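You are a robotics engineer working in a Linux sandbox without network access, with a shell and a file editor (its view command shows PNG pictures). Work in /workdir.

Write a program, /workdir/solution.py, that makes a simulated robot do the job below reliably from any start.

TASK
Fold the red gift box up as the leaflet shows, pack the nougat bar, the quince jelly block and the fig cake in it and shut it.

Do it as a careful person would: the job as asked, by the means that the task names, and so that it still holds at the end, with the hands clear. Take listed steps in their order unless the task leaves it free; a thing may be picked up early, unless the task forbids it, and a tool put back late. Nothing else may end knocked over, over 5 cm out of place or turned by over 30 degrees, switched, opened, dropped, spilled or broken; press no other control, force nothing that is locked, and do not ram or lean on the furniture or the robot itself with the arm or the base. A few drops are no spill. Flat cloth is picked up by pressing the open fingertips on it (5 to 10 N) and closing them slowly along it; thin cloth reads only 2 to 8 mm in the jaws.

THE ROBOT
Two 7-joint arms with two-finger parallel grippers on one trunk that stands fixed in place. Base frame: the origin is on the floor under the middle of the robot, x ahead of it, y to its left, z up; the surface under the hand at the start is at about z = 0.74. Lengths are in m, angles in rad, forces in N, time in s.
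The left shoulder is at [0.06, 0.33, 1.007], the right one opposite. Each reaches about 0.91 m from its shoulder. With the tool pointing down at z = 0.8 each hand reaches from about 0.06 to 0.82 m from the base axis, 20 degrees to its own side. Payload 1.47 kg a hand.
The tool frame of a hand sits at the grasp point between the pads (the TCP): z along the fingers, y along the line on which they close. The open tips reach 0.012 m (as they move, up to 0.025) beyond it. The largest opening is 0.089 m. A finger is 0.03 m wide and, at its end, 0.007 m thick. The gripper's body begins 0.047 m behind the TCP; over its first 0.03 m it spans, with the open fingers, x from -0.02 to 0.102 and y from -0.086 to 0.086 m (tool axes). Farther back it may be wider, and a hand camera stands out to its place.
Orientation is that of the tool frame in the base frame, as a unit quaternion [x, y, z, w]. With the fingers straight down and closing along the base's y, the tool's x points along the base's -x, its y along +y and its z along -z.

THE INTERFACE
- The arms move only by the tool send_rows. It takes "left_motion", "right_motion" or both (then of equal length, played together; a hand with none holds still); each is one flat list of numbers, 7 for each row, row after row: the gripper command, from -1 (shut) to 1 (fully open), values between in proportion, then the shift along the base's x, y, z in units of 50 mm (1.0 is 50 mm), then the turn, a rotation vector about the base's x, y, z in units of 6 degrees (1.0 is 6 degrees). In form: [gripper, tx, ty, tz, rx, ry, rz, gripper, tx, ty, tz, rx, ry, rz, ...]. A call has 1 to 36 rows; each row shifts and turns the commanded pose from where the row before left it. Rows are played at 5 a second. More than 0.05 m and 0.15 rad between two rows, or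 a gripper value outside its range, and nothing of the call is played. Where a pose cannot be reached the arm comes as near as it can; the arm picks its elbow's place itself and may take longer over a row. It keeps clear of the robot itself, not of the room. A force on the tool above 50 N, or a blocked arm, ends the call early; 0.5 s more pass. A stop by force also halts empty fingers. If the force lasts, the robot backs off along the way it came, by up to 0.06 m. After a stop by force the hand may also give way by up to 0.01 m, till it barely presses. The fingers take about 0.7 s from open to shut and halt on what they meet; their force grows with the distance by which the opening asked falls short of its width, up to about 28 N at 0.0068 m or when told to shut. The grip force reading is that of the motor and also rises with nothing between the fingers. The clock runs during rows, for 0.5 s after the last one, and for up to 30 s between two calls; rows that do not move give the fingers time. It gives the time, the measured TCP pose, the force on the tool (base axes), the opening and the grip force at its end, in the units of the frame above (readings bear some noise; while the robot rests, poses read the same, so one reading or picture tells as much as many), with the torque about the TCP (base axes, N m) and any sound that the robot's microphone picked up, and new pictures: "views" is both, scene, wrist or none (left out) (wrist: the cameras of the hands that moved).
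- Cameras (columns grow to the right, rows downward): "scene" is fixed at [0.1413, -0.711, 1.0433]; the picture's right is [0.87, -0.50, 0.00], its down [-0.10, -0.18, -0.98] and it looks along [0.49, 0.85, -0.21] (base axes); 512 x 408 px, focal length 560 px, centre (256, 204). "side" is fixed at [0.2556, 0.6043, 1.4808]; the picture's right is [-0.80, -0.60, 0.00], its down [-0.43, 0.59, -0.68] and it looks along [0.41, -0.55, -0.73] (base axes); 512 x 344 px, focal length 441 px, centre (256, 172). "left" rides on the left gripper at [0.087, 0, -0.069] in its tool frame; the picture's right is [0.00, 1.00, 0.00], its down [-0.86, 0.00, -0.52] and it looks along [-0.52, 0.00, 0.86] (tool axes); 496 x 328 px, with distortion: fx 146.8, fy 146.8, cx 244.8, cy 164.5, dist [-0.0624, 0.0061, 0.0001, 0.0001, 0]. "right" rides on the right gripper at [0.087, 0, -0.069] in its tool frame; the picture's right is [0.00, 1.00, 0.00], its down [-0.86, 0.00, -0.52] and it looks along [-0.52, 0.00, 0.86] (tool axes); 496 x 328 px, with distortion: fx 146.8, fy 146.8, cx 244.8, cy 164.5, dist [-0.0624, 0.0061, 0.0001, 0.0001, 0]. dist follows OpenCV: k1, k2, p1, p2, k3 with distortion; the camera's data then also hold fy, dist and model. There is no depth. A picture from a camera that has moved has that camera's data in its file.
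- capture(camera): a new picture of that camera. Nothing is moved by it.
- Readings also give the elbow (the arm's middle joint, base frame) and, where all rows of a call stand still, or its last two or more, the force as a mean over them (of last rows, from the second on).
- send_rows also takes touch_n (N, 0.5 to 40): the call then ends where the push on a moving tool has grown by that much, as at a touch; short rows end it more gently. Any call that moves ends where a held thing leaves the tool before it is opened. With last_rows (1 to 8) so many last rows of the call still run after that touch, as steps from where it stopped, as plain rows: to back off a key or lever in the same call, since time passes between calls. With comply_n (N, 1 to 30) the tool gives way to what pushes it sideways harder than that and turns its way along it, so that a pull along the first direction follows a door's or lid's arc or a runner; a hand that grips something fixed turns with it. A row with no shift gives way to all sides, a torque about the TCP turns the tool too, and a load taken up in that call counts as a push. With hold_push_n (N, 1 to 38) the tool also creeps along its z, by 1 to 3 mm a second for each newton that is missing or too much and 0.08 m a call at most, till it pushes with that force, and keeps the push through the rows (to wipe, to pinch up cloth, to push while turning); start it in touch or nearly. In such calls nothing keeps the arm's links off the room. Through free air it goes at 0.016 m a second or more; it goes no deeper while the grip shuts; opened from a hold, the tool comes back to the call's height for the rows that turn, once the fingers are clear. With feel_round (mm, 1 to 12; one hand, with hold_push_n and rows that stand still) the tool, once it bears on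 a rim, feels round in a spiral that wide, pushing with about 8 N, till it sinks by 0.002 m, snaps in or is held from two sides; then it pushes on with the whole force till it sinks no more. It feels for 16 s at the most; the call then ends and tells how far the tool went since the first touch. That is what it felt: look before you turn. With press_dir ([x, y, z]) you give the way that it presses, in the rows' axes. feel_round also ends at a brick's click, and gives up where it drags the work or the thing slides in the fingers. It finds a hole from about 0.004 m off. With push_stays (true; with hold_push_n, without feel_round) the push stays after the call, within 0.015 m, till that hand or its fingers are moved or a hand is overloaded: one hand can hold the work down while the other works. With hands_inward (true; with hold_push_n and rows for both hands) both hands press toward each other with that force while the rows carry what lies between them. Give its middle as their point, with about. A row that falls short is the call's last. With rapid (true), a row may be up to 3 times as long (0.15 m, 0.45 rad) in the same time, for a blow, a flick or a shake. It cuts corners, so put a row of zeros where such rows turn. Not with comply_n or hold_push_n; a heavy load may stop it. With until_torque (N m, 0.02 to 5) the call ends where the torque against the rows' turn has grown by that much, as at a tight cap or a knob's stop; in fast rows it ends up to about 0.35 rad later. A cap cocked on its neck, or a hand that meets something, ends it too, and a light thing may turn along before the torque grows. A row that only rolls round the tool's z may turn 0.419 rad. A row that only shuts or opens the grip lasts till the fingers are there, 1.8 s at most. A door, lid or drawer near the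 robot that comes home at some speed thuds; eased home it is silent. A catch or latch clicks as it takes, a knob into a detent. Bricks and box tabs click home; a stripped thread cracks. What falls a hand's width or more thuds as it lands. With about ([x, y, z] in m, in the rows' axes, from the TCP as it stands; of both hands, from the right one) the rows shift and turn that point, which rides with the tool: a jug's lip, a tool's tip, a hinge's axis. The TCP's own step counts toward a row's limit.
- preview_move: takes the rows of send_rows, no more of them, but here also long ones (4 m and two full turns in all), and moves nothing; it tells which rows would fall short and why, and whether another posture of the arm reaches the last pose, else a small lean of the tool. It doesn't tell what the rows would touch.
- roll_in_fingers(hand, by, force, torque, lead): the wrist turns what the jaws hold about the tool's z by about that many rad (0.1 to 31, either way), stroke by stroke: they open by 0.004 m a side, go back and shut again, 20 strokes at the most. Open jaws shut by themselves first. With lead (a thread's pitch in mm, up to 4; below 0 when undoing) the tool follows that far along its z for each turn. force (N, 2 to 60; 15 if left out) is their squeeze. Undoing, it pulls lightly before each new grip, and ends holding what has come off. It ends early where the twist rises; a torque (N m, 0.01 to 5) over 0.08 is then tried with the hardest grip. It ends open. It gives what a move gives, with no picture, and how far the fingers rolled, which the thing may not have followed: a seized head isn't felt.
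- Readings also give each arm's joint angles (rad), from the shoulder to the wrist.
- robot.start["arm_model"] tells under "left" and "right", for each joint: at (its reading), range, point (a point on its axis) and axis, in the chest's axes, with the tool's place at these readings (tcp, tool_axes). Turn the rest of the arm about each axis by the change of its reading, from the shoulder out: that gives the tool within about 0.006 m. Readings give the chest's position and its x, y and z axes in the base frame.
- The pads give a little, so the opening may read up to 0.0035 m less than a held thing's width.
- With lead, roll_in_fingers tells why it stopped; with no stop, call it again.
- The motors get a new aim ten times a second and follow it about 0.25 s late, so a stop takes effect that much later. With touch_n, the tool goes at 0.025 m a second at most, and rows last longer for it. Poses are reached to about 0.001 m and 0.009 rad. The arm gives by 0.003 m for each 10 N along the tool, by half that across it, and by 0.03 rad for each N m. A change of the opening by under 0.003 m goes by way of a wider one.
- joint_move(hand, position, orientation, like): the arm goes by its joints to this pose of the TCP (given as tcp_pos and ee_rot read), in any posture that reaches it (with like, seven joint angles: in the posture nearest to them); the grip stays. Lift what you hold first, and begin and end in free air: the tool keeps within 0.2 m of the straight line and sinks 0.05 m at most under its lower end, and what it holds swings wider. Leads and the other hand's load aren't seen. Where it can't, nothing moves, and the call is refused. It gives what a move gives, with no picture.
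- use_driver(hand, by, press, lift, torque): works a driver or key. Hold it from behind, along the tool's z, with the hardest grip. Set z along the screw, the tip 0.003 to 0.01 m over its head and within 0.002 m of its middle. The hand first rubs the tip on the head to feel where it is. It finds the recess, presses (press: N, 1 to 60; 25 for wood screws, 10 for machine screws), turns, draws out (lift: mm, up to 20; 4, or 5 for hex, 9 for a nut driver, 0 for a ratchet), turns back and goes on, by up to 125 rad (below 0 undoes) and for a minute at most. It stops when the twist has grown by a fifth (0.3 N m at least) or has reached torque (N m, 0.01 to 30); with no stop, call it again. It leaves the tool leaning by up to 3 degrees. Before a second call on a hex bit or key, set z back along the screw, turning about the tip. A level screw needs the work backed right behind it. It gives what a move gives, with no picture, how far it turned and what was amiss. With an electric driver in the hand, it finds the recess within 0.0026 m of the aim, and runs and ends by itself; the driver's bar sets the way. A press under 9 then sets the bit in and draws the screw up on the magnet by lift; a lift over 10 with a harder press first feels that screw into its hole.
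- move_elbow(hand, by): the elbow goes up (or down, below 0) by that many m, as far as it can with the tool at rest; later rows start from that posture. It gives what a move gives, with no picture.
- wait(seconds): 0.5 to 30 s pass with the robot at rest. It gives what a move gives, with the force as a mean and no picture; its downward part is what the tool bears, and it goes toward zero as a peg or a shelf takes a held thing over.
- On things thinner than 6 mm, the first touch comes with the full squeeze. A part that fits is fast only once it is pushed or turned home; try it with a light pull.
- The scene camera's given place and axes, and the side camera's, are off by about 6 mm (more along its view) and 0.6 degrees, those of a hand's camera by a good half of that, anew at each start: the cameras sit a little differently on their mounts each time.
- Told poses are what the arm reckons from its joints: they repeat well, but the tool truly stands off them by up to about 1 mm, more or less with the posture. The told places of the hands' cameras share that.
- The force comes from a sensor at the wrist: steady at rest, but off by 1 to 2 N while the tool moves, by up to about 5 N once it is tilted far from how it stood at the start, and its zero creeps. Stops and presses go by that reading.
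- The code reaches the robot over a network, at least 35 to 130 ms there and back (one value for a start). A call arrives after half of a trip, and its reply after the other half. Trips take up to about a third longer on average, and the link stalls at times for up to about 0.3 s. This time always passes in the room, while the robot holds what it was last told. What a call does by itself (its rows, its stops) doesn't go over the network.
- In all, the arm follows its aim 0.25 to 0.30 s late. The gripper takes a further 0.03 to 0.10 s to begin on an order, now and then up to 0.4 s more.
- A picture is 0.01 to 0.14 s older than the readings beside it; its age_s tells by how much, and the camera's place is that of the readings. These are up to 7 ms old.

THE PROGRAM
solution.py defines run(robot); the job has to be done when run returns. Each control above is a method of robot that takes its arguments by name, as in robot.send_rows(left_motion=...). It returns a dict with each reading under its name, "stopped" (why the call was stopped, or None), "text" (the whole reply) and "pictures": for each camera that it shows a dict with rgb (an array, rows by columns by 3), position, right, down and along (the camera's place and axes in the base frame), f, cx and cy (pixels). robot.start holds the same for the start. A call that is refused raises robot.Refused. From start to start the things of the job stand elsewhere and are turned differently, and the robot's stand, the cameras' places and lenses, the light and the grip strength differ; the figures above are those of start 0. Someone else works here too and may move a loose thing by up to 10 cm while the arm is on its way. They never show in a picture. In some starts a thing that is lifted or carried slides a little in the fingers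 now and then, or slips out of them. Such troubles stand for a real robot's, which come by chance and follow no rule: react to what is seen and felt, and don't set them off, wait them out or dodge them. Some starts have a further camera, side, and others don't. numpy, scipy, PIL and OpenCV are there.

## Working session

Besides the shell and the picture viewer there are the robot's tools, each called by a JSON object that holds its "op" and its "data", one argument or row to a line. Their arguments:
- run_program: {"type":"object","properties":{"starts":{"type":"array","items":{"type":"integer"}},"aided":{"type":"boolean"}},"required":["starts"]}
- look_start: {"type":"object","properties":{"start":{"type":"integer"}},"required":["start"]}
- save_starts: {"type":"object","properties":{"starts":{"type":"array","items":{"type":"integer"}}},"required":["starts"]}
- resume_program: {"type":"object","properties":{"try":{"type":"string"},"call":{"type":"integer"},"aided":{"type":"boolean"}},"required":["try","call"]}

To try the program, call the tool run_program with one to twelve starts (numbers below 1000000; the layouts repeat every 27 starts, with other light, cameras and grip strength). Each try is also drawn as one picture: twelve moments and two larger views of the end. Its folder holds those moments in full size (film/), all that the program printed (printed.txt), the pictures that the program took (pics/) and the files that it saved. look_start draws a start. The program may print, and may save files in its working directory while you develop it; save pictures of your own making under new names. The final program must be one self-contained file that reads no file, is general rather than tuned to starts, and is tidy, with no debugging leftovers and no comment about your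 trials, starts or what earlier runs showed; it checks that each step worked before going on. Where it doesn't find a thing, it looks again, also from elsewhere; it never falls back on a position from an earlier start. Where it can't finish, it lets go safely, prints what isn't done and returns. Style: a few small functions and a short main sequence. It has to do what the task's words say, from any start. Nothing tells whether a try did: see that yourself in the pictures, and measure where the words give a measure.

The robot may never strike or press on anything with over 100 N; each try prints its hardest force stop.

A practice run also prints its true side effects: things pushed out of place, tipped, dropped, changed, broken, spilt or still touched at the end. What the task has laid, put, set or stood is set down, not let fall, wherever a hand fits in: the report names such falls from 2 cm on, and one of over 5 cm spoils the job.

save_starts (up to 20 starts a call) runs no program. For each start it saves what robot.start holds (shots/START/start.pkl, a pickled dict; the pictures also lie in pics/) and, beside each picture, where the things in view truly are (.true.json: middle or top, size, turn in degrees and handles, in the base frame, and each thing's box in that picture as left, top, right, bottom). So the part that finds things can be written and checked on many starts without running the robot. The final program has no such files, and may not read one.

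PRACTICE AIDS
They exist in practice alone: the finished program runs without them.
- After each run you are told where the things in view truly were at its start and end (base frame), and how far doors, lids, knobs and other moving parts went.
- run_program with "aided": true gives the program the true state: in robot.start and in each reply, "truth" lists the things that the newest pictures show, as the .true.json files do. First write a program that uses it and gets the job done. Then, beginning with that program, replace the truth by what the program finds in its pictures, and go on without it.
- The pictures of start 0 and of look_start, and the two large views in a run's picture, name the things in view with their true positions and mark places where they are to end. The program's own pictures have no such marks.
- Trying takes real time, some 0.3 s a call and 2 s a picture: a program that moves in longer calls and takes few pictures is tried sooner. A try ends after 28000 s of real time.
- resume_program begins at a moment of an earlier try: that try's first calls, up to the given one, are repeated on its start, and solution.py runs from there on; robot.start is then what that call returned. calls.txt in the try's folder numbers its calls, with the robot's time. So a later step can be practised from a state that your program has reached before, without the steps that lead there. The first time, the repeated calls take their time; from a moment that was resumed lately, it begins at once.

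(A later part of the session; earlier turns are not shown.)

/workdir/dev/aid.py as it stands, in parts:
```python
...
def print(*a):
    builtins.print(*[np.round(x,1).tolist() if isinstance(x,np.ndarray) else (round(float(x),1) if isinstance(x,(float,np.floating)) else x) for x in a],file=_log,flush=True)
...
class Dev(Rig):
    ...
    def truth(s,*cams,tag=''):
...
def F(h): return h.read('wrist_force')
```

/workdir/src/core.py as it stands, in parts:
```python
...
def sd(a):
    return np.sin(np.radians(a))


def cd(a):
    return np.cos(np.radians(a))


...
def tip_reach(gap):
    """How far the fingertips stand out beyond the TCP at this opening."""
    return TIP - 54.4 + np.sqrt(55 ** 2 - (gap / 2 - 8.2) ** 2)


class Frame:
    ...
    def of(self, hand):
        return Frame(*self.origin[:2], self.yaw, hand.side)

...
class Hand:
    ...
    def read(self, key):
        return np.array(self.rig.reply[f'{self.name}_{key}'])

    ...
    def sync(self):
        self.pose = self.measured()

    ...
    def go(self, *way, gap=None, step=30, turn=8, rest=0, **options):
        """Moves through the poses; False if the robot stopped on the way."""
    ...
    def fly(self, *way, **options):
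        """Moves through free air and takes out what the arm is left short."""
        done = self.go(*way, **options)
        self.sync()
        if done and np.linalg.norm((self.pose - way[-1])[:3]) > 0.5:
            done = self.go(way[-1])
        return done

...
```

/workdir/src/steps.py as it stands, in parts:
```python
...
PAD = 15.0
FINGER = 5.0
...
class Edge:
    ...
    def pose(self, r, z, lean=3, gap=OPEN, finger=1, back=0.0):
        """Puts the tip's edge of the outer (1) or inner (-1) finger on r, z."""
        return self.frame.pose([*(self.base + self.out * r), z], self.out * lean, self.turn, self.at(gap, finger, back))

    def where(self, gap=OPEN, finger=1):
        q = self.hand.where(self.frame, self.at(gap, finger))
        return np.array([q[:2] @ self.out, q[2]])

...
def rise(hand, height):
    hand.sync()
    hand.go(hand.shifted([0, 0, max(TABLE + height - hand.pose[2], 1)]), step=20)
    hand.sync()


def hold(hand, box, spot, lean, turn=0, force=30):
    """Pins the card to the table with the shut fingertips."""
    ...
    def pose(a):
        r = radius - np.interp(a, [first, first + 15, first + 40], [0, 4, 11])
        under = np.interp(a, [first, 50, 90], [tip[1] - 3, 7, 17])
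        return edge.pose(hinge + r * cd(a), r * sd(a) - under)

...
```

```bash
cd /workdir; ls; cat src/core.py; cat src/steps.py; cat dev/aid.py; cat solution.py
```

```text
dev
pics
runs
shots
solution.py
src
start0
tools
view
import numpy as np
from scipy.spatial.transform import Rotation as Rot

TABLE = 740.0
CARD = 3.0
TIP = 24.5
OPEN = 88.9
POSTURE = [0.7, -0.3, -0.3, 2.1, -0.1, 1.3, -2.6]


def sd(a):
    return np.sin(np.radians(a))


def cd(a):
    return np.cos(np.radians(a))


def spin(a):
    return np.array([[cd(a), -sd(a)], [sd(a), cd(a)]])


def wrap(a, period=360):
    return (a + period / 2) % period - period / 2


def attitude(pose):
    """A pose is TCP x, y, z, the hand's lean along x and y, and the camera's bearing."""
    lx, ly, bearing = pose[3:]
    return Rot.from_rotvec([-ly, lx, 0], degrees=True) * Rot.from_euler('xz', [180, bearing], degrees=True)


def tip_reach(gap):
    """How far the fingertips stand out beyond the TCP at this opening."""
    return TIP - 54.4 + np.sqrt(55 ** 2 - (gap / 2 - 8.2) ** 2)


class Frame:
    """A place on the table; with side -1 its x axis is mirrored, so that +x is the left hand's side."""

    def __init__(self, x, y, yaw, side=1):
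        self.origin, self.yaw, self.side = np.array([x, y, TABLE]), yaw, side
        self.axes = np.eye(3)
        self.axes[:2, :2] = spin(yaw) * [side, 1]

    def of(self, hand):
        return Frame(*self.origin[:2], self.yaw, hand.side)

    def point(self, q):
        return self.origin + np.asarray(q, float) @ self.axes.T

    def local(self, p):
        return (p - self.origin) @ self.axes

    def pose(self, q, lean=(0, 0), turn=0, at=(0, 0, TIP)):
        """The pose that puts the tool's point `at` on q; turn swings the camera from the front inward."""
        pose = np.r_[0, 0, 0, self.axes[:2, :2] @ lean, self.yaw + 270 - self.side * turn]
        pose[:3] = self.point(q) - attitude(pose).apply(np.multiply(at, [1, self.side, 1]))
        return pose


class Hand:
    def __init__(self, rig, name, side):
        self.rig, self.name, self.side = rig, name, side
        self.gap = self.read('finger_gap') * 1000
        self.pose = np.r_[0, 0, 0, 0, 0, 180 - side * 150]
        self.sync()

    def read(self, key):
        return np.array(self.rig.reply[f'{self.name}_{key}'])

    def measured(self):
        rot = Rot.from_quat(self.read('ee_rot'))
        up = -rot.apply([0, 0, 1])
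        lean = up[:2] / max(np.hypot(*up[:2]), 1e-9) * np.degrees(np.arccos(np.clip(up[2], -1, 1)))
        x = (Rot.from_rotvec([lean[1], -lean[0], 0], degrees=True) * rot).apply([1, 0, 0])
        bearing = self.pose[5] + wrap(np.degrees(np.arctan2(x[1], x[0])) - self.pose[5])
        return np.r_[self.read('tcp_pos') * 1000, lean, bearing]

    def sync(self):
        self.pose = self.measured()

    def where(self, frame, at=(0, 0, TIP)):
        pose = self.measured()
        return frame.local(pose[:3] + attitude(pose).apply(np.multiply(at, [1, frame.side, 1])))

    def steps(self, way, step, turn):
        poses = [self.pose]
        for pose in way:
            d = pose - poses[-1]
            n = max(np.linalg.norm(d[:3]) / step, (np.hypot(*d[3:5]) + abs(d[5])) / turn, 1e-3)
            poses += list(np.linspace(poses[-1], pose, int(np.ceil(n - 1e-6)) + 1)[1:])
        return poses

    def rows(self, poses):
        grip = float(np.clip(2 * self.gap / OPEN - 1, -1, 1))
        return [[grip, *((b - a)[:3] / 50), *((attitude(b) * attitude(a).inv()).as_rotvec(degrees=True) / 6)]
                for a, b in zip(poses, poses[1:])]

    def go(self, *way, gap=None, step=30, turn=8, rest=0, **options):
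        """Moves through the poses; False if the robot stopped on the way."""
        self.gap = self.gap if gap is None else gap
        poses = self.steps(way, step, turn)
        rows = self.rows(poses + poses[-1:] * rest)
        for i in range(0, len(rows), 36):
            if not self.rig.send({self.name + '_motion': rows[i:i + 36]}, **options):
                self.sync()
                return False
        self.pose = poses[-1]
        if 'hold_push_n' in options:
            self.sync()
        return True

    def fly(self, *way, **options):
        """Moves through free air and takes out what the arm is left short."""
        done = self.go(*way, **options)
        self.sync()
        if done and np.linalg.norm((self.pose - way[-1])[:3]) > 0.5:
            done = self.go(way[-1])
        return done

    def touch(self, pose, force=2, step=1.0):
        """Creeps toward the pose; True if something was met."""
        return not self.go(pose, touch_n=force, step=step)

    def shifted(self, d):
        return self.pose + np.r_[d, 0, 0, 0]


class Rig:
    def __init__(self, robot):
        self.robot, self.reply = robot, robot.start
        self.left, self.right = Hand(self, 'left', -1), Hand(self, 'right', 1)
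        self.left.other, self.right.other = self.right, self.left
        self.hands = self.left, self.right

    def send(self, motions, **options):
        flat = {k: [float(v) for row in rows for v in row] for k, rows in motions.items()}
        self.reply = self.robot.send_rows(**flat, **options)
        return not self.reply['stopped']

    def picture(self, camera):
        return self.robot.capture(camera=camera)['pictures'][camera]
from core import *

PAD = 15.0
FINGER = 5.0
HALF_X, HALF_Y = 83.25, 46.5
WALL = 62.5
OUT, BACK, FRONT = np.array([1, 0]), np.array([0, 1]), np.array([0, -1])


class Edge:
    """The upright plane across a crease: r runs outward along `out` from the box's middle, z up."""

    def __init__(self, hand, box, out, along=0.0):
        self.hand, self.frame, self.out = hand, box.of(hand), out
        self.base = np.abs(out[::-1]) * along
        self.turn = 0 if out[0] else 270
        self.sign = 1 if out[1] < 0 else -1

    def at(self, gap, finger=1, back=0.0):
        return 0, self.sign * finger * (gap / 2 + back), tip_reach(gap)

    def pose(self, r, z, lean=3, gap=OPEN, finger=1, back=0.0):
        """Puts the tip's edge of the outer (1) or inner (-1) finger on r, z."""
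        return self.frame.pose([*(self.base + self.out * r), z], self.out * lean, self.turn, self.at(gap, finger, back))

    def where(self, gap=OPEN, finger=1):
        q = self.hand.where(self.frame, self.at(gap, finger))
        return np.array([q[:2] @ self.out, q[2]])

    def vector(self, r, z):
        return self.frame.axes @ [*(self.out * r), z]


def rise(hand, height):
    hand.sync()
    hand.go(hand.shifted([0, 0, max(TABLE + height - hand.pose[2], 1)]), step=20)
    hand.sync()


def hold(hand, box, spot, lean, turn=0, force=30):
    """Pins the card to the table with the shut fingertips."""
    frame = box.of(hand)
    down = attitude(frame.pose([0, 0, 0], lean, turn)).as_matrix()[2]
    low = CARD + PAD * abs(down[0]) + FINGER * abs(down[1])
    hand.fly(frame.pose([*spot, 130], lean, turn), frame.pose([*spot, low + 5], lean, turn), gap=0)
    if not hand.touch(frame.pose([*spot, low - 5], lean, turn), 3, 1.5):
        return False
    press = dict(hold_push_n=force, push_stays=True, press_dir=[0, 0, -1])
    hand.go(rest=4, **press)
    for _ in range(2):
        side = hand.read('wrist_force') * [1, 1, 0]
        if np.linalg.norm(side) > 3:
            hand.go(hand.shifted(side / 2.2), step=1.5, rest=1, **press)
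    return hand.read('wrist_force')[2] > force / 2


def pry(edge, end, length, top, force=10):
    """Lifts a flat flap by friction on its rim, far enough that it stays off the table."""
    hand = edge.hand
    hand.fly(edge.pose(end + 7, 150), edge.pose(end + 7, 5), gap=OPEN)
    hand.touch(edge.pose(end + 7, -2))
    z = edge.where()[1] + 0.3
    hand.go(edge.pose(end + 5, z))
    if not hand.touch(edge.pose(end - 7, z), 1.5):
        return False

    def push(angle):
        return dict(hold_push_n=force, push_stays=True, press_dir=list(edge.vector(-cd(angle), -sd(angle))))

    hand.go(rest=4, **push(4))
    for a, b in (0, 12), (12, 30), (30, top):
        arc = [edge.vector(length * (cd(k) - cd(a)), length * (sd(k) - sd(a))) for k in np.linspace(a, b, 6)[1:]]
        hand.go(*map(hand.shifted, arc), **push((a + b) / 2))
    r, z = edge.where()
    hand.go(edge.pose(r + 14, z - 6), edge.pose(end + 8, z - 16), step=5)
    hand.sync()
    return True


def swing(edge, hinge, tip, angles, **options):
    """Swings a raised rim about the crease with the pad; tip is the rim's place at rest, from the crease."""
    radius, first = np.hypot(*tip), np.degrees(np.arctan2(tip[1], tip[0]))

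    def pose(a):
        r = radius - np.interp(a, [first, first + 15, first + 40], [0, 4, 11])
        under = np.interp(a, [first, 50, 90], [tip[1] - 3, 7, 17])
        return edge.pose(hinge + r * cd(a), r * sd(a) - under)

    return edge.hand.go(*map(pose, angles), step=15, **options)


def front_pose(edge, a):
    if a <= 90:
        return edge.pose(HALF_Y + WALL * cd(a) + 1.5 * sd(a), max(3, WALL * sd(a) - 14.5))
    return edge.pose(HALF_Y + 48 * cd(a) + 1.5 * sd(a), 1.5 + 48 * sd(a) - 1.5 * cd(a))


def tuck_in(hand, box, hinge, face, slack, height, lean=60, last=12, dwell=12):
    """Folds a side flap of a standing panel inward with one finger, then pinches it flat against the panel."""
    frame, (x, y), wide, radius = box.of(hand), hinge, 31, 24
    outside = y + face * (slack + 3)

    def sweep(a, extra=0.0):
        u, n = np.array([cd(a), -face * sd(a)]), np.array([sd(a), face * cd(a)])
        q = np.array([x, y]) + radius * u + (1.5 + extra) * n
        back = FINGER * np.interp(a, [60, 90], [1, 0])
        return frame.pose([*q, height], (lean, 0), 90, (PAD, -face * (wide / 2 + back), tip_reach(wide)))

    def straddle(depth, gap):
        return frame.pose([x - depth, outside, height], (lean, 0), 90, (PAD, face * gap / 2, tip_reach(gap)))

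    start = sweep(0, slack + 10)
    away = np.r_[frame.axes @ [70, 0, 30], 0, 0, 0]
    hand.fly(start + away + [0, 0, 80, 0, 0, 0], start + away, start, gap=wide)
    hand.go(*map(sweep, range(0, 71, 10)), straddle(-4, wide), straddle(16, wide), step=6)
    stages = [(16, wide), (21, 25), (24, 18), (25, last)]
    for depth, gap in stages[1:]:
        hand.go(straddle(depth, gap), gap=gap, step=2)
    yield
    hand.rig.robot.wait(seconds=dwell)
    for depth, gap in stages[-2::-1]:
        hand.go(straddle(depth, gap), gap=gap, step=2)
    hand.go(straddle(-25, wide), step=6)
    hand.go(hand.pose + away)
# development helpers: truth in place of vision, logging
import sys; sys.path.insert(0,'/workdir/src')
import builtins, core, pickle, os
from core import *
_log=open('log.txt','w')
def print(*a):
    builtins.print(*[np.round(x,1).tolist() if isinstance(x,np.ndarray) else (round(float(x),1) if isinstance(x,(float,np.floating)) else x) for x in a],file=_log,flush=True)
SHORT={'front wall':'front','back wall':'back','lid':'lid','tuck flap':'tuck'}
for S in('left','right'):
    for k,v in {'front ear':'fe','back ear':'be','lid wing':'wing','outer wall':'out','wall top':'top','inner wall':'in'}.items(): SHORT[f'{S} {k}']=S[0]+v
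class Dev(Rig):
    def __init__(s,robot):
        super().__init__(robot); s.T={}; s.n=0; s.note(robot.start)
    def note(s,r):
        for t in r.get('truth') or []:
            n=t['name'].replace('red gift box ',''); s.T[SHORT.get(n,n)]=t; s.fresh=getattr(s,'fresh',set())|{SHORT.get(n,n)}
    def send(s,motions,**o):
        ok=super().send(motions,**o); s.n+=1; s.note(s.reply)
        st=s.reply['stopped']
        if st and 'as much as was asked' not in st: print('  STOP',s.n,st[:140])
        extra=[l for l in s.reply['text'].split('\n') if any(w in l for w in('short','sound','click','thud','heard','crack','reach'))]
        if extra: print('  NOTE',s.n,[l[:200] for l in extra])
        return ok
    def picture(s,c):
        r=s.robot.capture(camera=c); s.n+=1; s.note(r); return r['pictures'][c]
    def truth(s,*cams,tag=''):
        s.fresh=set()
        for c in cams or ('scene',): s.picture(c)
        t=s.T['red gift box']; yaw=t['yaw']
        for n in('lout','rout','front','back'):
            if n in s.fresh and False: pass
        s.box=Frame(t['centre'][0]*1000,t['centre'][1]*1000,yaw)
        print(f"[{s.n}] {tag} box{'' if 'red gift box' in s.fresh else '(old)'} {t['centre']} {yaw} t{t['tilt']} |",' '.join(f"{n}={v['now']:.0f}{'' if n in s.fresh else '?'}" for n,v in sorted(s.T.items()) if 'now' in v and abs(v['now'])>=1))
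        return s.box
    def ang(s,n): return s.T[n]['now']
def F(h): return h.read('wrist_force')
import sys; sys.path.insert(0,'/workdir/dev')
from aid import *
from steps import *
def run(robot):
    r=Dev(robot); w=r.left; h=w.other
    w.pose[5]=450; w.sync()
    box=r.truth('scene','side')
    rise(h,220); print(hold(h,box,(-5,-8),(22,-7)),F(h)); box=r.truth('scene','side')
    for face in(1,-1):
        for _ in tuck_in(w,box,(80,face*46.5),face,6,40): print(F(w),w.read('finger_gap')*1000,w.read('joint angles')); r.truth('left','scene','side')
        box=r.truth('left','scene','side')
```

```bash
cd /workdir; ls runs; ls runs/019*/ runs/019*/film runs/019*/pics; cat runs/019*/log.txt; cat runs/019*/calls.txt | tail -20; cat tools/pics.py; cat dev/model.py
```

```text
003_start2
004_start2
005_start2
006_start2
007_start2
008_start2
009_start2
010_start19
011_start9
012_start9
013_start9
014_start9
015_start9
016_start9
017_start9
018_start9
019_start9
runs/019_start9/:
calls.txt
film
film.png
log.txt
pics
printed.txt
solution.py

runs/019_start9/film:
00_144s.png
01_144s.png
02_152s.png
03_164s.png
04_173s.png
05_173s.png
06_186s.png
07_192s.png
08_203s.png
09_216s.png
10_223s.png
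11_223s.png

runs/019_start9/pics:
099_left.json
099_left.png
100_scene.json
100_scene.png
101_side.json
101_side.png
109_scene.json
109_scene.png
110_side.json
110_side.png
119_left.json
119_left.png
120_scene.json
120_scene.png
121_side.json
121_side.png
129_left.json
129_left.png
130_scene.json
130_scene.png
131_side.json
131_side.png
139_left.json
139_left.png
140_scene.json
140_scene.png
141_side.json
141_side.png
149_left.json
149_left.png
150_scene.json
150_scene.png
151_side.json
151_side.png
[2]  box [0.486, 0.08, 0.741] -84.0 t0 | back=79 front=80 lid=8 rfe=-1 rtop=1 tuck=17
True [-0.8, -0.9, 28.2]
[10]  box [0.485, 0.08, 0.741] -84.0 t0 | back=78 front=80 lfe=-1 lid=8 rfe=-1 rtop=1? tuck=17
  STOP 13 stopped in row 15 (right hand): the force on the tool passed its limit at 50 N (the readings are from after the stop); the commanded pose is
[2.0, 3.5, -0.4] 11.7 [0.4, 0.6, -0.5, 2.2, 1.5, 1.3, -2.6]
[19]  box [0.483, 0.058, 0.741] -94.0 t0 | back=88 front=80 lbe=26 lfe=-1 lid=3 rfe=-1 rtop=1? tuck=17?
[27]  box [0.483, 0.058, 0.741] -94.0 t0 | back=79 front=80 lbe=40 lfe=-1 lid=6 rfe=-1 rtop=1? tuck=17?
[-0.1, -0.1, -0.5] 12.3 [0.5, 0.5, -0.5, 2.3, 1.4, 1.3, -2.8]
[36]  box [0.494, 0.044, 0.741] -109.0 t0 | back=76 front=93 lbe=40 lfe=9 lid=6 rfe=-1 rtop=1? tuck=17?
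[44]  box [0.495, 0.044, 0.741] -110.0 t0 | back=76 front=80 lbe=40 lfe=9 lid=6 rfe=-1 rtop=1? tuck=17?
107 192.1 s capture
108 192.1 s capture
109 195.7 s send_rows
110 196.5 s send_rows
111 200.2 s send_rows
112 201.4 s send_rows
113 202.6 s send_rows
114 203.6 s send_rows
115 203.6 s capture
116 203.7 s capture
117 203.7 s capture
118 216.2 s wait
119 217.2 s send_rows
120 218.4 s send_rows
121 219.6 s send_rows
122 221.6 s send_rows
123 222.7 s send_rows
124 222.8 s capture
125 222.8 s capture
126 222.8 s capture
import sys,glob,cv2,numpy as np
# usage: pics.py run scale cols name...
run=sorted(glob.glob('runs/*/'))[-1] if sys.argv[1]=='last' else glob.glob(f'runs/{sys.argv[1]}*/')[0]
sc=float(sys.argv[2]); cols=int(sys.argv[3]); fs=[]
for n in sys.argv[4:]:
    fs+=sorted(glob.glob(run+n+'*.png') if '/' in n else glob.glob(run+'pics/'+n+'*.png'))
ims=[]
for f in fs:
    im=cv2.imread(f); im=cv2.resize(im,None,fx=sc,fy=sc,interpolation=cv2.INTER_CUBIC if sc>1 else cv2.INTER_AREA)
    cv2.putText(im,f.split('/')[-1][:-4],(3,14),0,0.5,(0,255,0),1); ims.append(im)
W=max(i.shape[1] for i in ims);H=max(i.shape[0] for i in ims)
M=np.zeros((H*((len(ims)+cols-1)//cols),W*cols,3),'u1')
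for k,i in enumerate(ims): M[k//cols*H:k//cols*H+i.shape[0],k%cols*W:k%cols*W+i.shape[1]]=i
cv2.imwrite('view/a.png',M); print(M.shape,len(ims))
import numpy as np, cv2
from scipy.spatial.transform import Rotation as Rot
from scipy.spatial import ConvexHull, cKDTree
def sd(a): return np.sin(np.radians(a))
def cd(a): return np.cos(np.radians(a))
def sym(h): return h+[(-x,y) for x,y in h[::-1]]
def mir(p,sx,sy=1): return [(sx*x,sy*y) for x,y in p]
EAR=[(80,49.5),(119,49.5),(122,53),(122,91),(97,106),(80,106.5)]
WING=[(72,112),(80,113),(97,120),(110,130),(126,149),(126,171.5),(72,192.5)]
# name: parent, hinge point, outward direction, outline
PANELS={'base':(None,None,None,sym([(83.25,-46.5),(83.25,46.5)])),
 'front':('base',(0,-46.5),(0,-1),sym([(80,-46.5),(80,-108.7)])),
 'back':('base',(0,46.5),(0,1),sym([(80,46.5),(80,109.4)])),
 'lid':('back',(0,109.4),(0,1),sym([(72,109.4),(72,199)])),
 'tuck':('lid',(0,199),(0,1),sym([(67.5,199),(67.5,237),(65,246),(58.5,252.5),(49.5,255)]))}
for s,n in ((1,'r'),(-1,'l')):
    PANELS[n+'fe']=('front',(80*s,0),(s,0),mir(EAR,s,-1))
    PANELS[n+'be']=('back',(80*s,0),(s,0),mir(EAR,s))
    PANELS[n+'wing']=('lid',(72*s,0),(s,0),mir(WING,s))
    PANELS[n+'out']=('base',(83.25*s,0),(s,0),mir([(83.25,-47),(146.3,-47),(146.3,47),(83.25,47)],s))
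    PANELS[n+'top']=(n+'out',(146.3*s,0),(s,0),mir([(146.3,-43.5),(153.1,-43.5),(153.1,43.5),(146.3,43.5)],s))
    PANELS[n+'in']=(n+'top',(153.1*s,0),(s,0),mir([(153.1,-43.3),(213,-40.5),(213,40.5),(153.1,43.3)],s))
def fk(ang):
    T={}
    for n,(par,h,d,_) in PANELS.items():
        if par is None: T[n]=(np.eye(3),np.zeros(3)); continue
        R=Rot.from_rotvec(np.array([d[1],-d[0],0.])*np.radians(ang.get(n,0))).as_matrix(); c=np.array([*h,1.5])
        Rp,tp=T[par]; T[n]=(Rp@R,Rp@(c-R@c)+tp)
    return T
def bx(x,y,z): return [(a,b,c) for a in x for b in y for c in z]
def pieces(gap=0):
    g=gap/2; a=np.arccos((g-8.2)/55); dz=55*np.sin(a)-54.4; out=[]
    for s in (1,-1):
        f=lambda P:[(x,s*(g+y),z+dz) for x,y,z in P]
        out.append(('pad',f(bx((-15,15),(0,6.5),(-18,24.5)))))
        out.append(('fback',f(bx((-11,11),(0,12),(-18,4)))))
        out.append(('froot',f([(x,y,z) for x in (-16,16) for y,z in [(0,-18),(16,-16),(34,-33),(33,-43),(5,-30)]])))
        m=(g+27+35)/2+22
        out.append(('knuckle',[(x,s*y,z) for x in (-8,8) for y,z in [(g+27,-30+dz),(g+36,-36+dz),(m+6,-55+dz/2),(m,-85),(35,-91)]]))
    out.append(('body',bx((-20,20),(-53,53),(-47,))+bx((-24,24),(-53,53),(-110,))+bx((-38,38),(-48,48),(-145,))))
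    out.append(('bbox',bx((-47,-22),(-15,15),(-120,-82))))
    out.append(('cam',bx((78,112),(-14,14),(-98,-64))))
    out.append(('strut',bx((22,30),(-5,5),(-130,-120))+bx((85,90),(-5,5),(-95,-85))))
    out.append(('wrist',[(42*cd(t),42*sd(t),z) for t in range(0,360,30) for z in (-145,-290)]))
    return [(n,np.array(p,float)) for n,p in out]
_c={}
def samples(gap):
    if gap not in _c:
        P=[];N=[]
        for n,p in pieces(gap):
            for t in ConvexHull(p).simplices:
                a,b,c=p[t]; k=int(max(np.linalg.norm(a-b),np.linalg.norm(a-c),np.linalg.norm(b-c))/(2 if n in('pad','fback') else 4))+1
                q=[a+(b-a)*i/k+(c-a)*j/k for i in range(k+1) for j in range(k+1-i)]; P+=q; N+=[n]*len(q)
        P,i=np.unique(np.round(P,0),axis=0,return_index=True); _c[gap]=(P,np.array(N)[i])
    return _c[gap]
def lean(az,tilt,cam):
    z=-np.array([sd(tilt)*cd(az),sd(tilt)*sd(az),cd(tilt)])
    R0=Rot.from_matrix([[cd(cam),sd(cam),0],[sd(cam),-cd(cam),0],[0,0,-1]])
    return Rot.from_rotvec(np.radians(tilt)*np.array([-sd(az),cd(az),0]))*R0
def hand(tip,R,gap=0,at=(0,0,24.5)): return (np.array(tip,float)-R.apply(at),R,gap)
def polydist(Q,poly):
    poly=np.array(poly,float); a=poly; e=np.roll(poly,-1,0)-a
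    d=Q[:,None]-a; t=np.clip((d*e).sum(-1)/(e*e).sum(-1),0,1)
    D=np.linalg.norm(d-t[...,None]*e,axis=-1).min(1)
    cr=e[:,0]*d[...,1]-e[:,1]*d[...,0]
    return np.where((cr>=0).all(1)|(cr<=0).all(1),0,D)
def clear(h,ang,lim=12):
    P,N=samples(h[2]); W=h[1].apply(P)+h[0]; out={}
    for n,(R,t) in fk(ang).items():
        Q=(W-t)@R; m=np.abs(Q[:,2]-1.5)<lim+2
        if m.any():
            D=np.hypot(polydist(Q[m,:2],PANELS[n][3]),np.maximum(np.abs(Q[m,2]-1.5)-1.5,0))
            for part in set(N[m][D<lim]): out[n+'/'+part]=round(D[N[m]==part].min())
    for part in set(N[W[:,2]<lim]): out['table/'+part]=round(W[N==part,2].min())
    return out
def between(a,b):
    A=a[1].apply(samples(a[2])[0])+a[0]; B=b[1].apply(samples(b[2])[0])+b[0]
    d,i=cKDTree(A).query(B); k=d.argmin(); return round(d[k]),str(samples(a[2])[1][i[k]]),str(samples(b[2])[1][k])
def sweep(name,states,lim=10):
    best={}; hh=(999,)
    for ang,hs in states:
        for i,h in enumerate(hs):
            for k,v in clear(h,ang,lim).items(): best[f'{i}:{k}']=min(v,best.get(f'{i}:{k}',99))
        if len(hs)==2: hh=min(hh,between(*hs))
    print(name,'| hands',hh,'|',' '.join(f'{k}={v}' for k,v in sorted(best.items()) if not k.endswith(('table/pad','base/pad'))))
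```

View /workdir/start0/pics/000_scene.png

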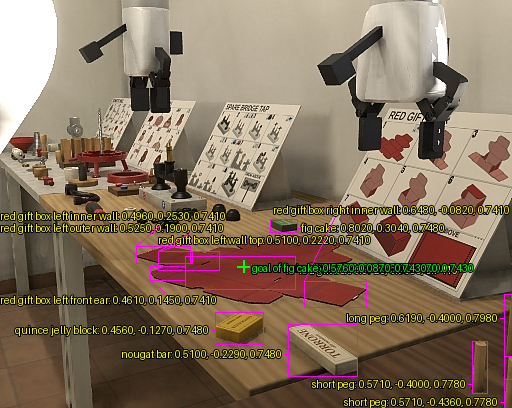

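```bash
cd /workdir; python3 tools/pics.py 019 1 3 110_side 109_scene 121_side 120_scene 119_left film/04; ls runs/018*/pics
```

```text
(816, 1920, 3) 6
098_left.json
098_left.png
099_scene.json
099_scene.png
100_side.json
100_side.png
107_scene.json
107_scene.png
108_side.json
108_side.png
116_left.json
116_left.png
117_scene.json
117_scene.png
118_side.json
118_side.png
124_left.json
124_left.png
125_scene.json
125_scene.png
126_side.json
126_side.png
134_left.json
134_left.png
135_scene.json
135_scene.png
136_side.json
136_side.png
142_left.json
142_left.png
143_scene.json
143_scene.png
144_side.json
144_side.png
```

View /workdir/view/a.png

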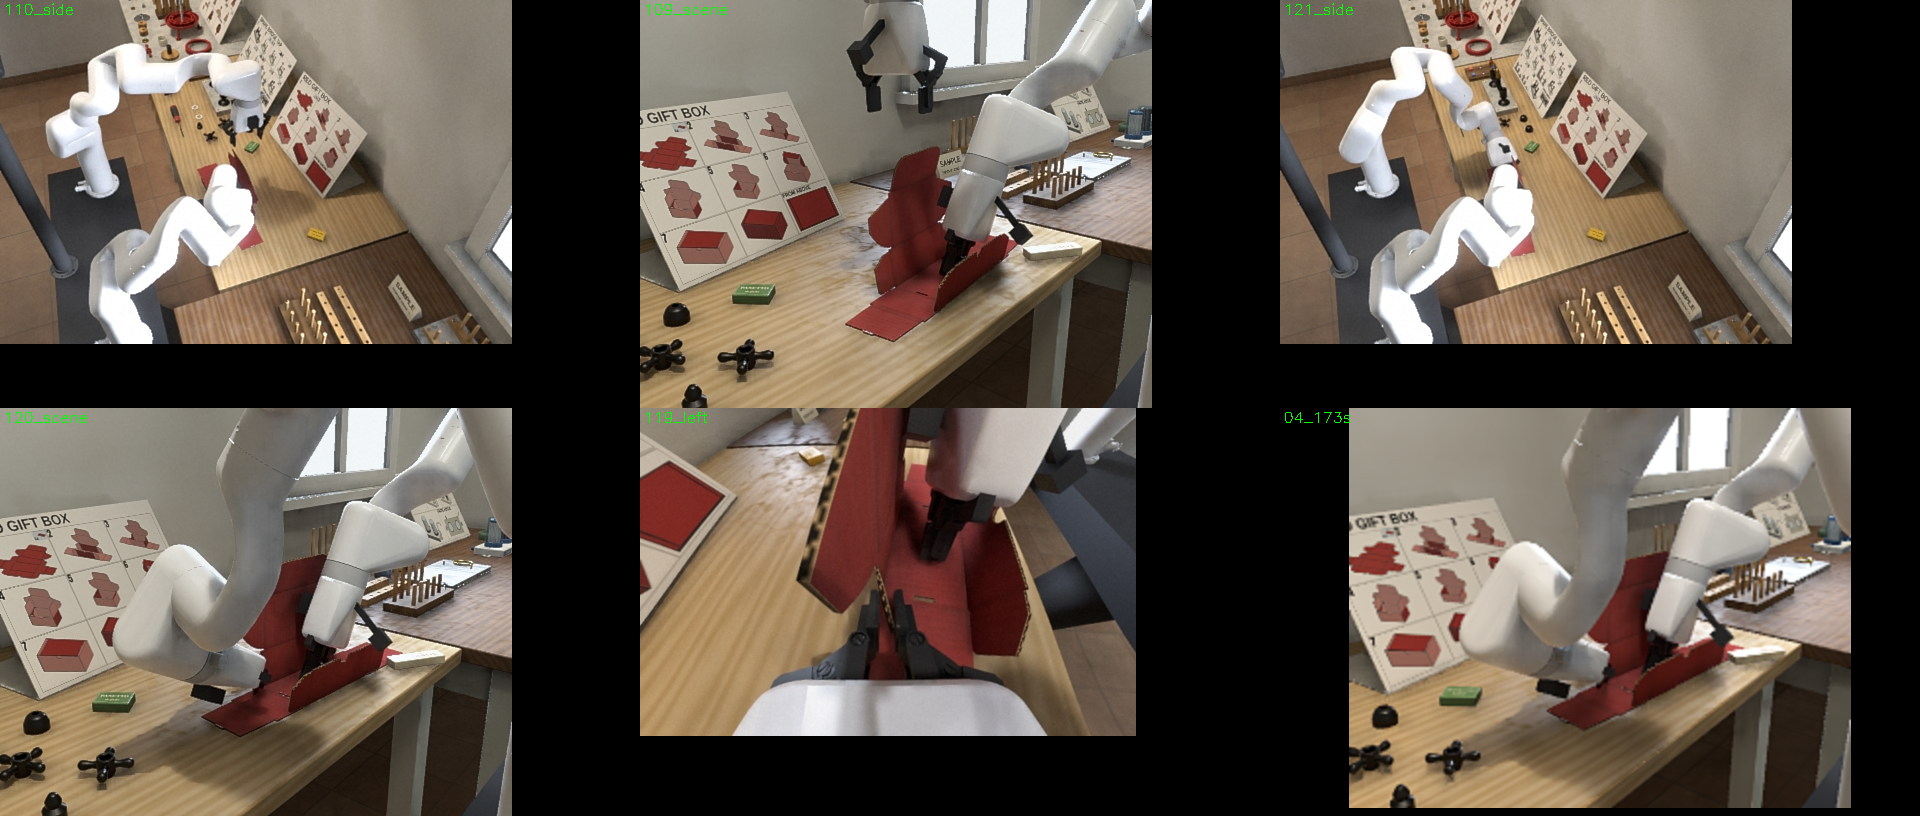

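```bash
cd /workdir; python3 - <<'E'
import re
s=open('dev/aid.py').read()
s=s.replace("print('  STOP',s.n,st[:140])","print('  STOP',s.n,st[:100],F(s.left),F(s.right))")
open('dev/aid.py','w').write(s)
E
cat > solution.py <<'E'
import sys; sys.path.insert(0,'/workdir/dev')
from aid import *
from steps import *
def run(robot):
    r=Dev(robot); w=r.left; h=w.other
    w.pose[5]=450; w.sync()
    box=r.truth('scene','side')
    rise(h,220); print(hold(h,box,(-5,-8),(22,-7)),F(h)); box=r.truth('scene','side')
    hand=w; face=1; slack=6; height=40; lean=60
    frame, (x, y), wide, radius = box.of(hand), (80,46.5), 31, 24
    outside = y + face * (slack + 3)
    def sweep(a, extra=0.0):
        u, n = np.array([cd(a), -face * sd(a)]), np.array([sd(a), face * cd(a)])
        q = np.array([x, y]) + radius * u + (1.5 + extra) * n
        back = FINGER * np.interp(a, [60, 90], [1, 0])
        return frame.pose([*q, height], (lean, 0), 90, (PAD, -face * (wide / 2 + back), tip_reach(wide)))
    def straddle(depth, gap):
        return frame.pose([x - depth, outside, height], (lean, 0), 90, (PAD, face * gap / 2, tip_reach(gap)))
    start = sweep(0, slack + 10)
    away = np.r_[frame.axes @ [70, 0, 30], 0, 0, 0]
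    hand.fly(start + away + [0, 0, 80, 0, 0, 0], start + away, start, gap=wide)
    def show(tag,*c):
        print(tag,F(w),F(h),w.where(frame),h.where(frame),w.read('joint angles'),w.read('elbow')*1000); r.truth(*(c or ['left']))
    show('start')
    for a in (0,30,50,70):
        ok=hand.go(sweep(a),step=6); show(a)
        if not ok: return
    for d in(-4,4,10,16):
        ok=hand.go(straddle(d,wide),step=6); show(d,'left','scene')
        if not ok: return
E
```

```text
(no output)
```

{"op": "resume_program", "data": {
  "try": "017_start9",
  "call": 80,
  "aided": true
}}

```text
start 9: the program ran to its end; ended at 171 s after 32 calls; force stops 0; side effects: gift box is still touched; gift box back is still touched; gift box left back ear is still touched; picture: runs/020_start9/film.png
truly, at the start (base frame, m): red gift box middle [0.486, 0.082, 0.741], turned -84.0 degrees; nougat bar middle [0.393, -0.123, 0.748], turned 56.0 degrees; red gift box inside top [0.49, 0.082, 0.743], turned -84.0 degrees; quince jelly block middle [0.729, -0.168, 0.748], turned -45.0 degrees; fig cake middle [0.667, 0.328, 0.748], turned -143.0 degrees; cross head middle [0.525, 0.445, 0.753], turned 135.0 degrees; red gift box left inner wall middle [0.466, 0.265, 0.741], turned to -0.0 degrees (shut 90.0, open 0.0); red gift box left wall top middle [0.469, 0.231, 0.741], turned to -0.0 degrees (shut 90.0, open 0.0); red gift box left back ear middle [0.551, 0.19, 0.741], turned to 0.0 degrees (shut 90.0, open 0.0); red gift box left outer wall middle [0.473, 0.196, 0.741], turned to -0.0 degrees (shut 90.0, open 0.0); red gift box left lid wing middle [0.628, 0.193, 0.741], turned to 0.0 degrees (shut 90.0, open 0.0); cross head middle [0.605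, 0.51, 0.753], turned 110.0 degrees; bell cover middle [0.695, 0.44, 0.752], turned 90.0 degrees; finial nut middle [0.5, 0.53, 0.756], turned 90.0 degrees; red gift box right front ear middle [0.421, -0.026, 0.741], turned to -0.0 degrees (shut 90.0, open 0.0); red gift box left front ear middle [0.399, 0.173, 0.741], turned to -0.0 degrees (shut 90.0, open 0.0)
truly, at the end (base frame, m): red gift box middle [0.486, 0.079, 0.741], turned -85.0 degrees; nougat bar middle [0.393, -0.123, 0.748], turned 56.0 degrees; red gift box inside top [0.49, 0.08, 0.743], turned -85.0 degrees; quince jelly block middle [0.729, -0.168, 0.748], turned -45.0 degrees; fig cake middle [0.667, 0.328, 0.748], turned -143.0 degrees; red gift box left back ear middle [0.513, 0.15, 0.773], turned to 126.1 degrees (shut 90.0, open 0.0); red gift box front wall middle [0.434, 0.074, 0.772], turned to 79.8 degrees (shut 90.0, open 0.0); red gift box left outer wall middle [0.475, 0.194, 0.742], turned to 0.1 degrees (shut 90.0, open 0.0); red gift box back wall middle [0.535, 0.084, 0.773], turned to 84.2 degrees (shut 90.0, open 0.0); red gift box left lid wing middle [0.529, 0.179, 0.848], turned to -0.0 degrees (shut 90.0, open 0.0); red gift box left wall top middle [0.472, 0.229, 0.742], turned to -0.0 degrees (shut 90.0, open 0.0); red gift box left front ear middle [0.425, 0.174, 0.771], turned to -1.1 degrees (shut 90.0, open 0.0); red gift box lid middle [0.538, 0.084, 0.849], turned to 6.7 degrees (shut 90.0, open 0.0); red gift box right front ear middle [0.443, -0.025, 0.771], turned to -1.1 degrees (shut 90.0, open 0.0); red gift box left inner wall middle [0.469, 0.262, 0.742], turned to -0.0 degrees (shut 90.0, open 0.0); red gift box right back ear middle [0.545, -0.016,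 0.771], turned to -0.8 degrees (shut 90.0, open 0.0)
truly, parts that move: red gift box left inner wall turns from 90 (shut) to 0 (open) degrees: -0 at the start, -0 to -0 on the way, -0 at the end; red gift box left wall top turns from 90 (shut) to 0 (open) degrees: -0 at the start, -0 to -0 on the way, -0 at the end; red gift box left back ear turns from 90 (shut) to 0 (open) degrees: 0 at the start, -2.5 to 126.1 on the way, 126.1 at the end; red gift box left outer wall turns from 90 (shut) to 0 (open) degrees: -0 at the start, -0 to 0.1 on the way, 0.1 at the end; red gift box left lid wing turns from 90 (shut) to 0 (open) degrees: 0 at the start, 0 to 0 on the way, -0 at the end; red gift box right front ear turns from 90 (shut) to 0 (open) degrees: -0 at the start, -1.1 to -0 on the way, -1.1 at the end; red gift box left front ear turns from 90 (shut) to 0 (open) degrees: -0 at the start, -1.1 to -0 on the way, -1.1 at the end; red gift box right wall top turns from 90 (shut) to 0 (open) degrees: 1.4 at the start, 1.3 to 1.4 on the way, 1.3 at the end
```

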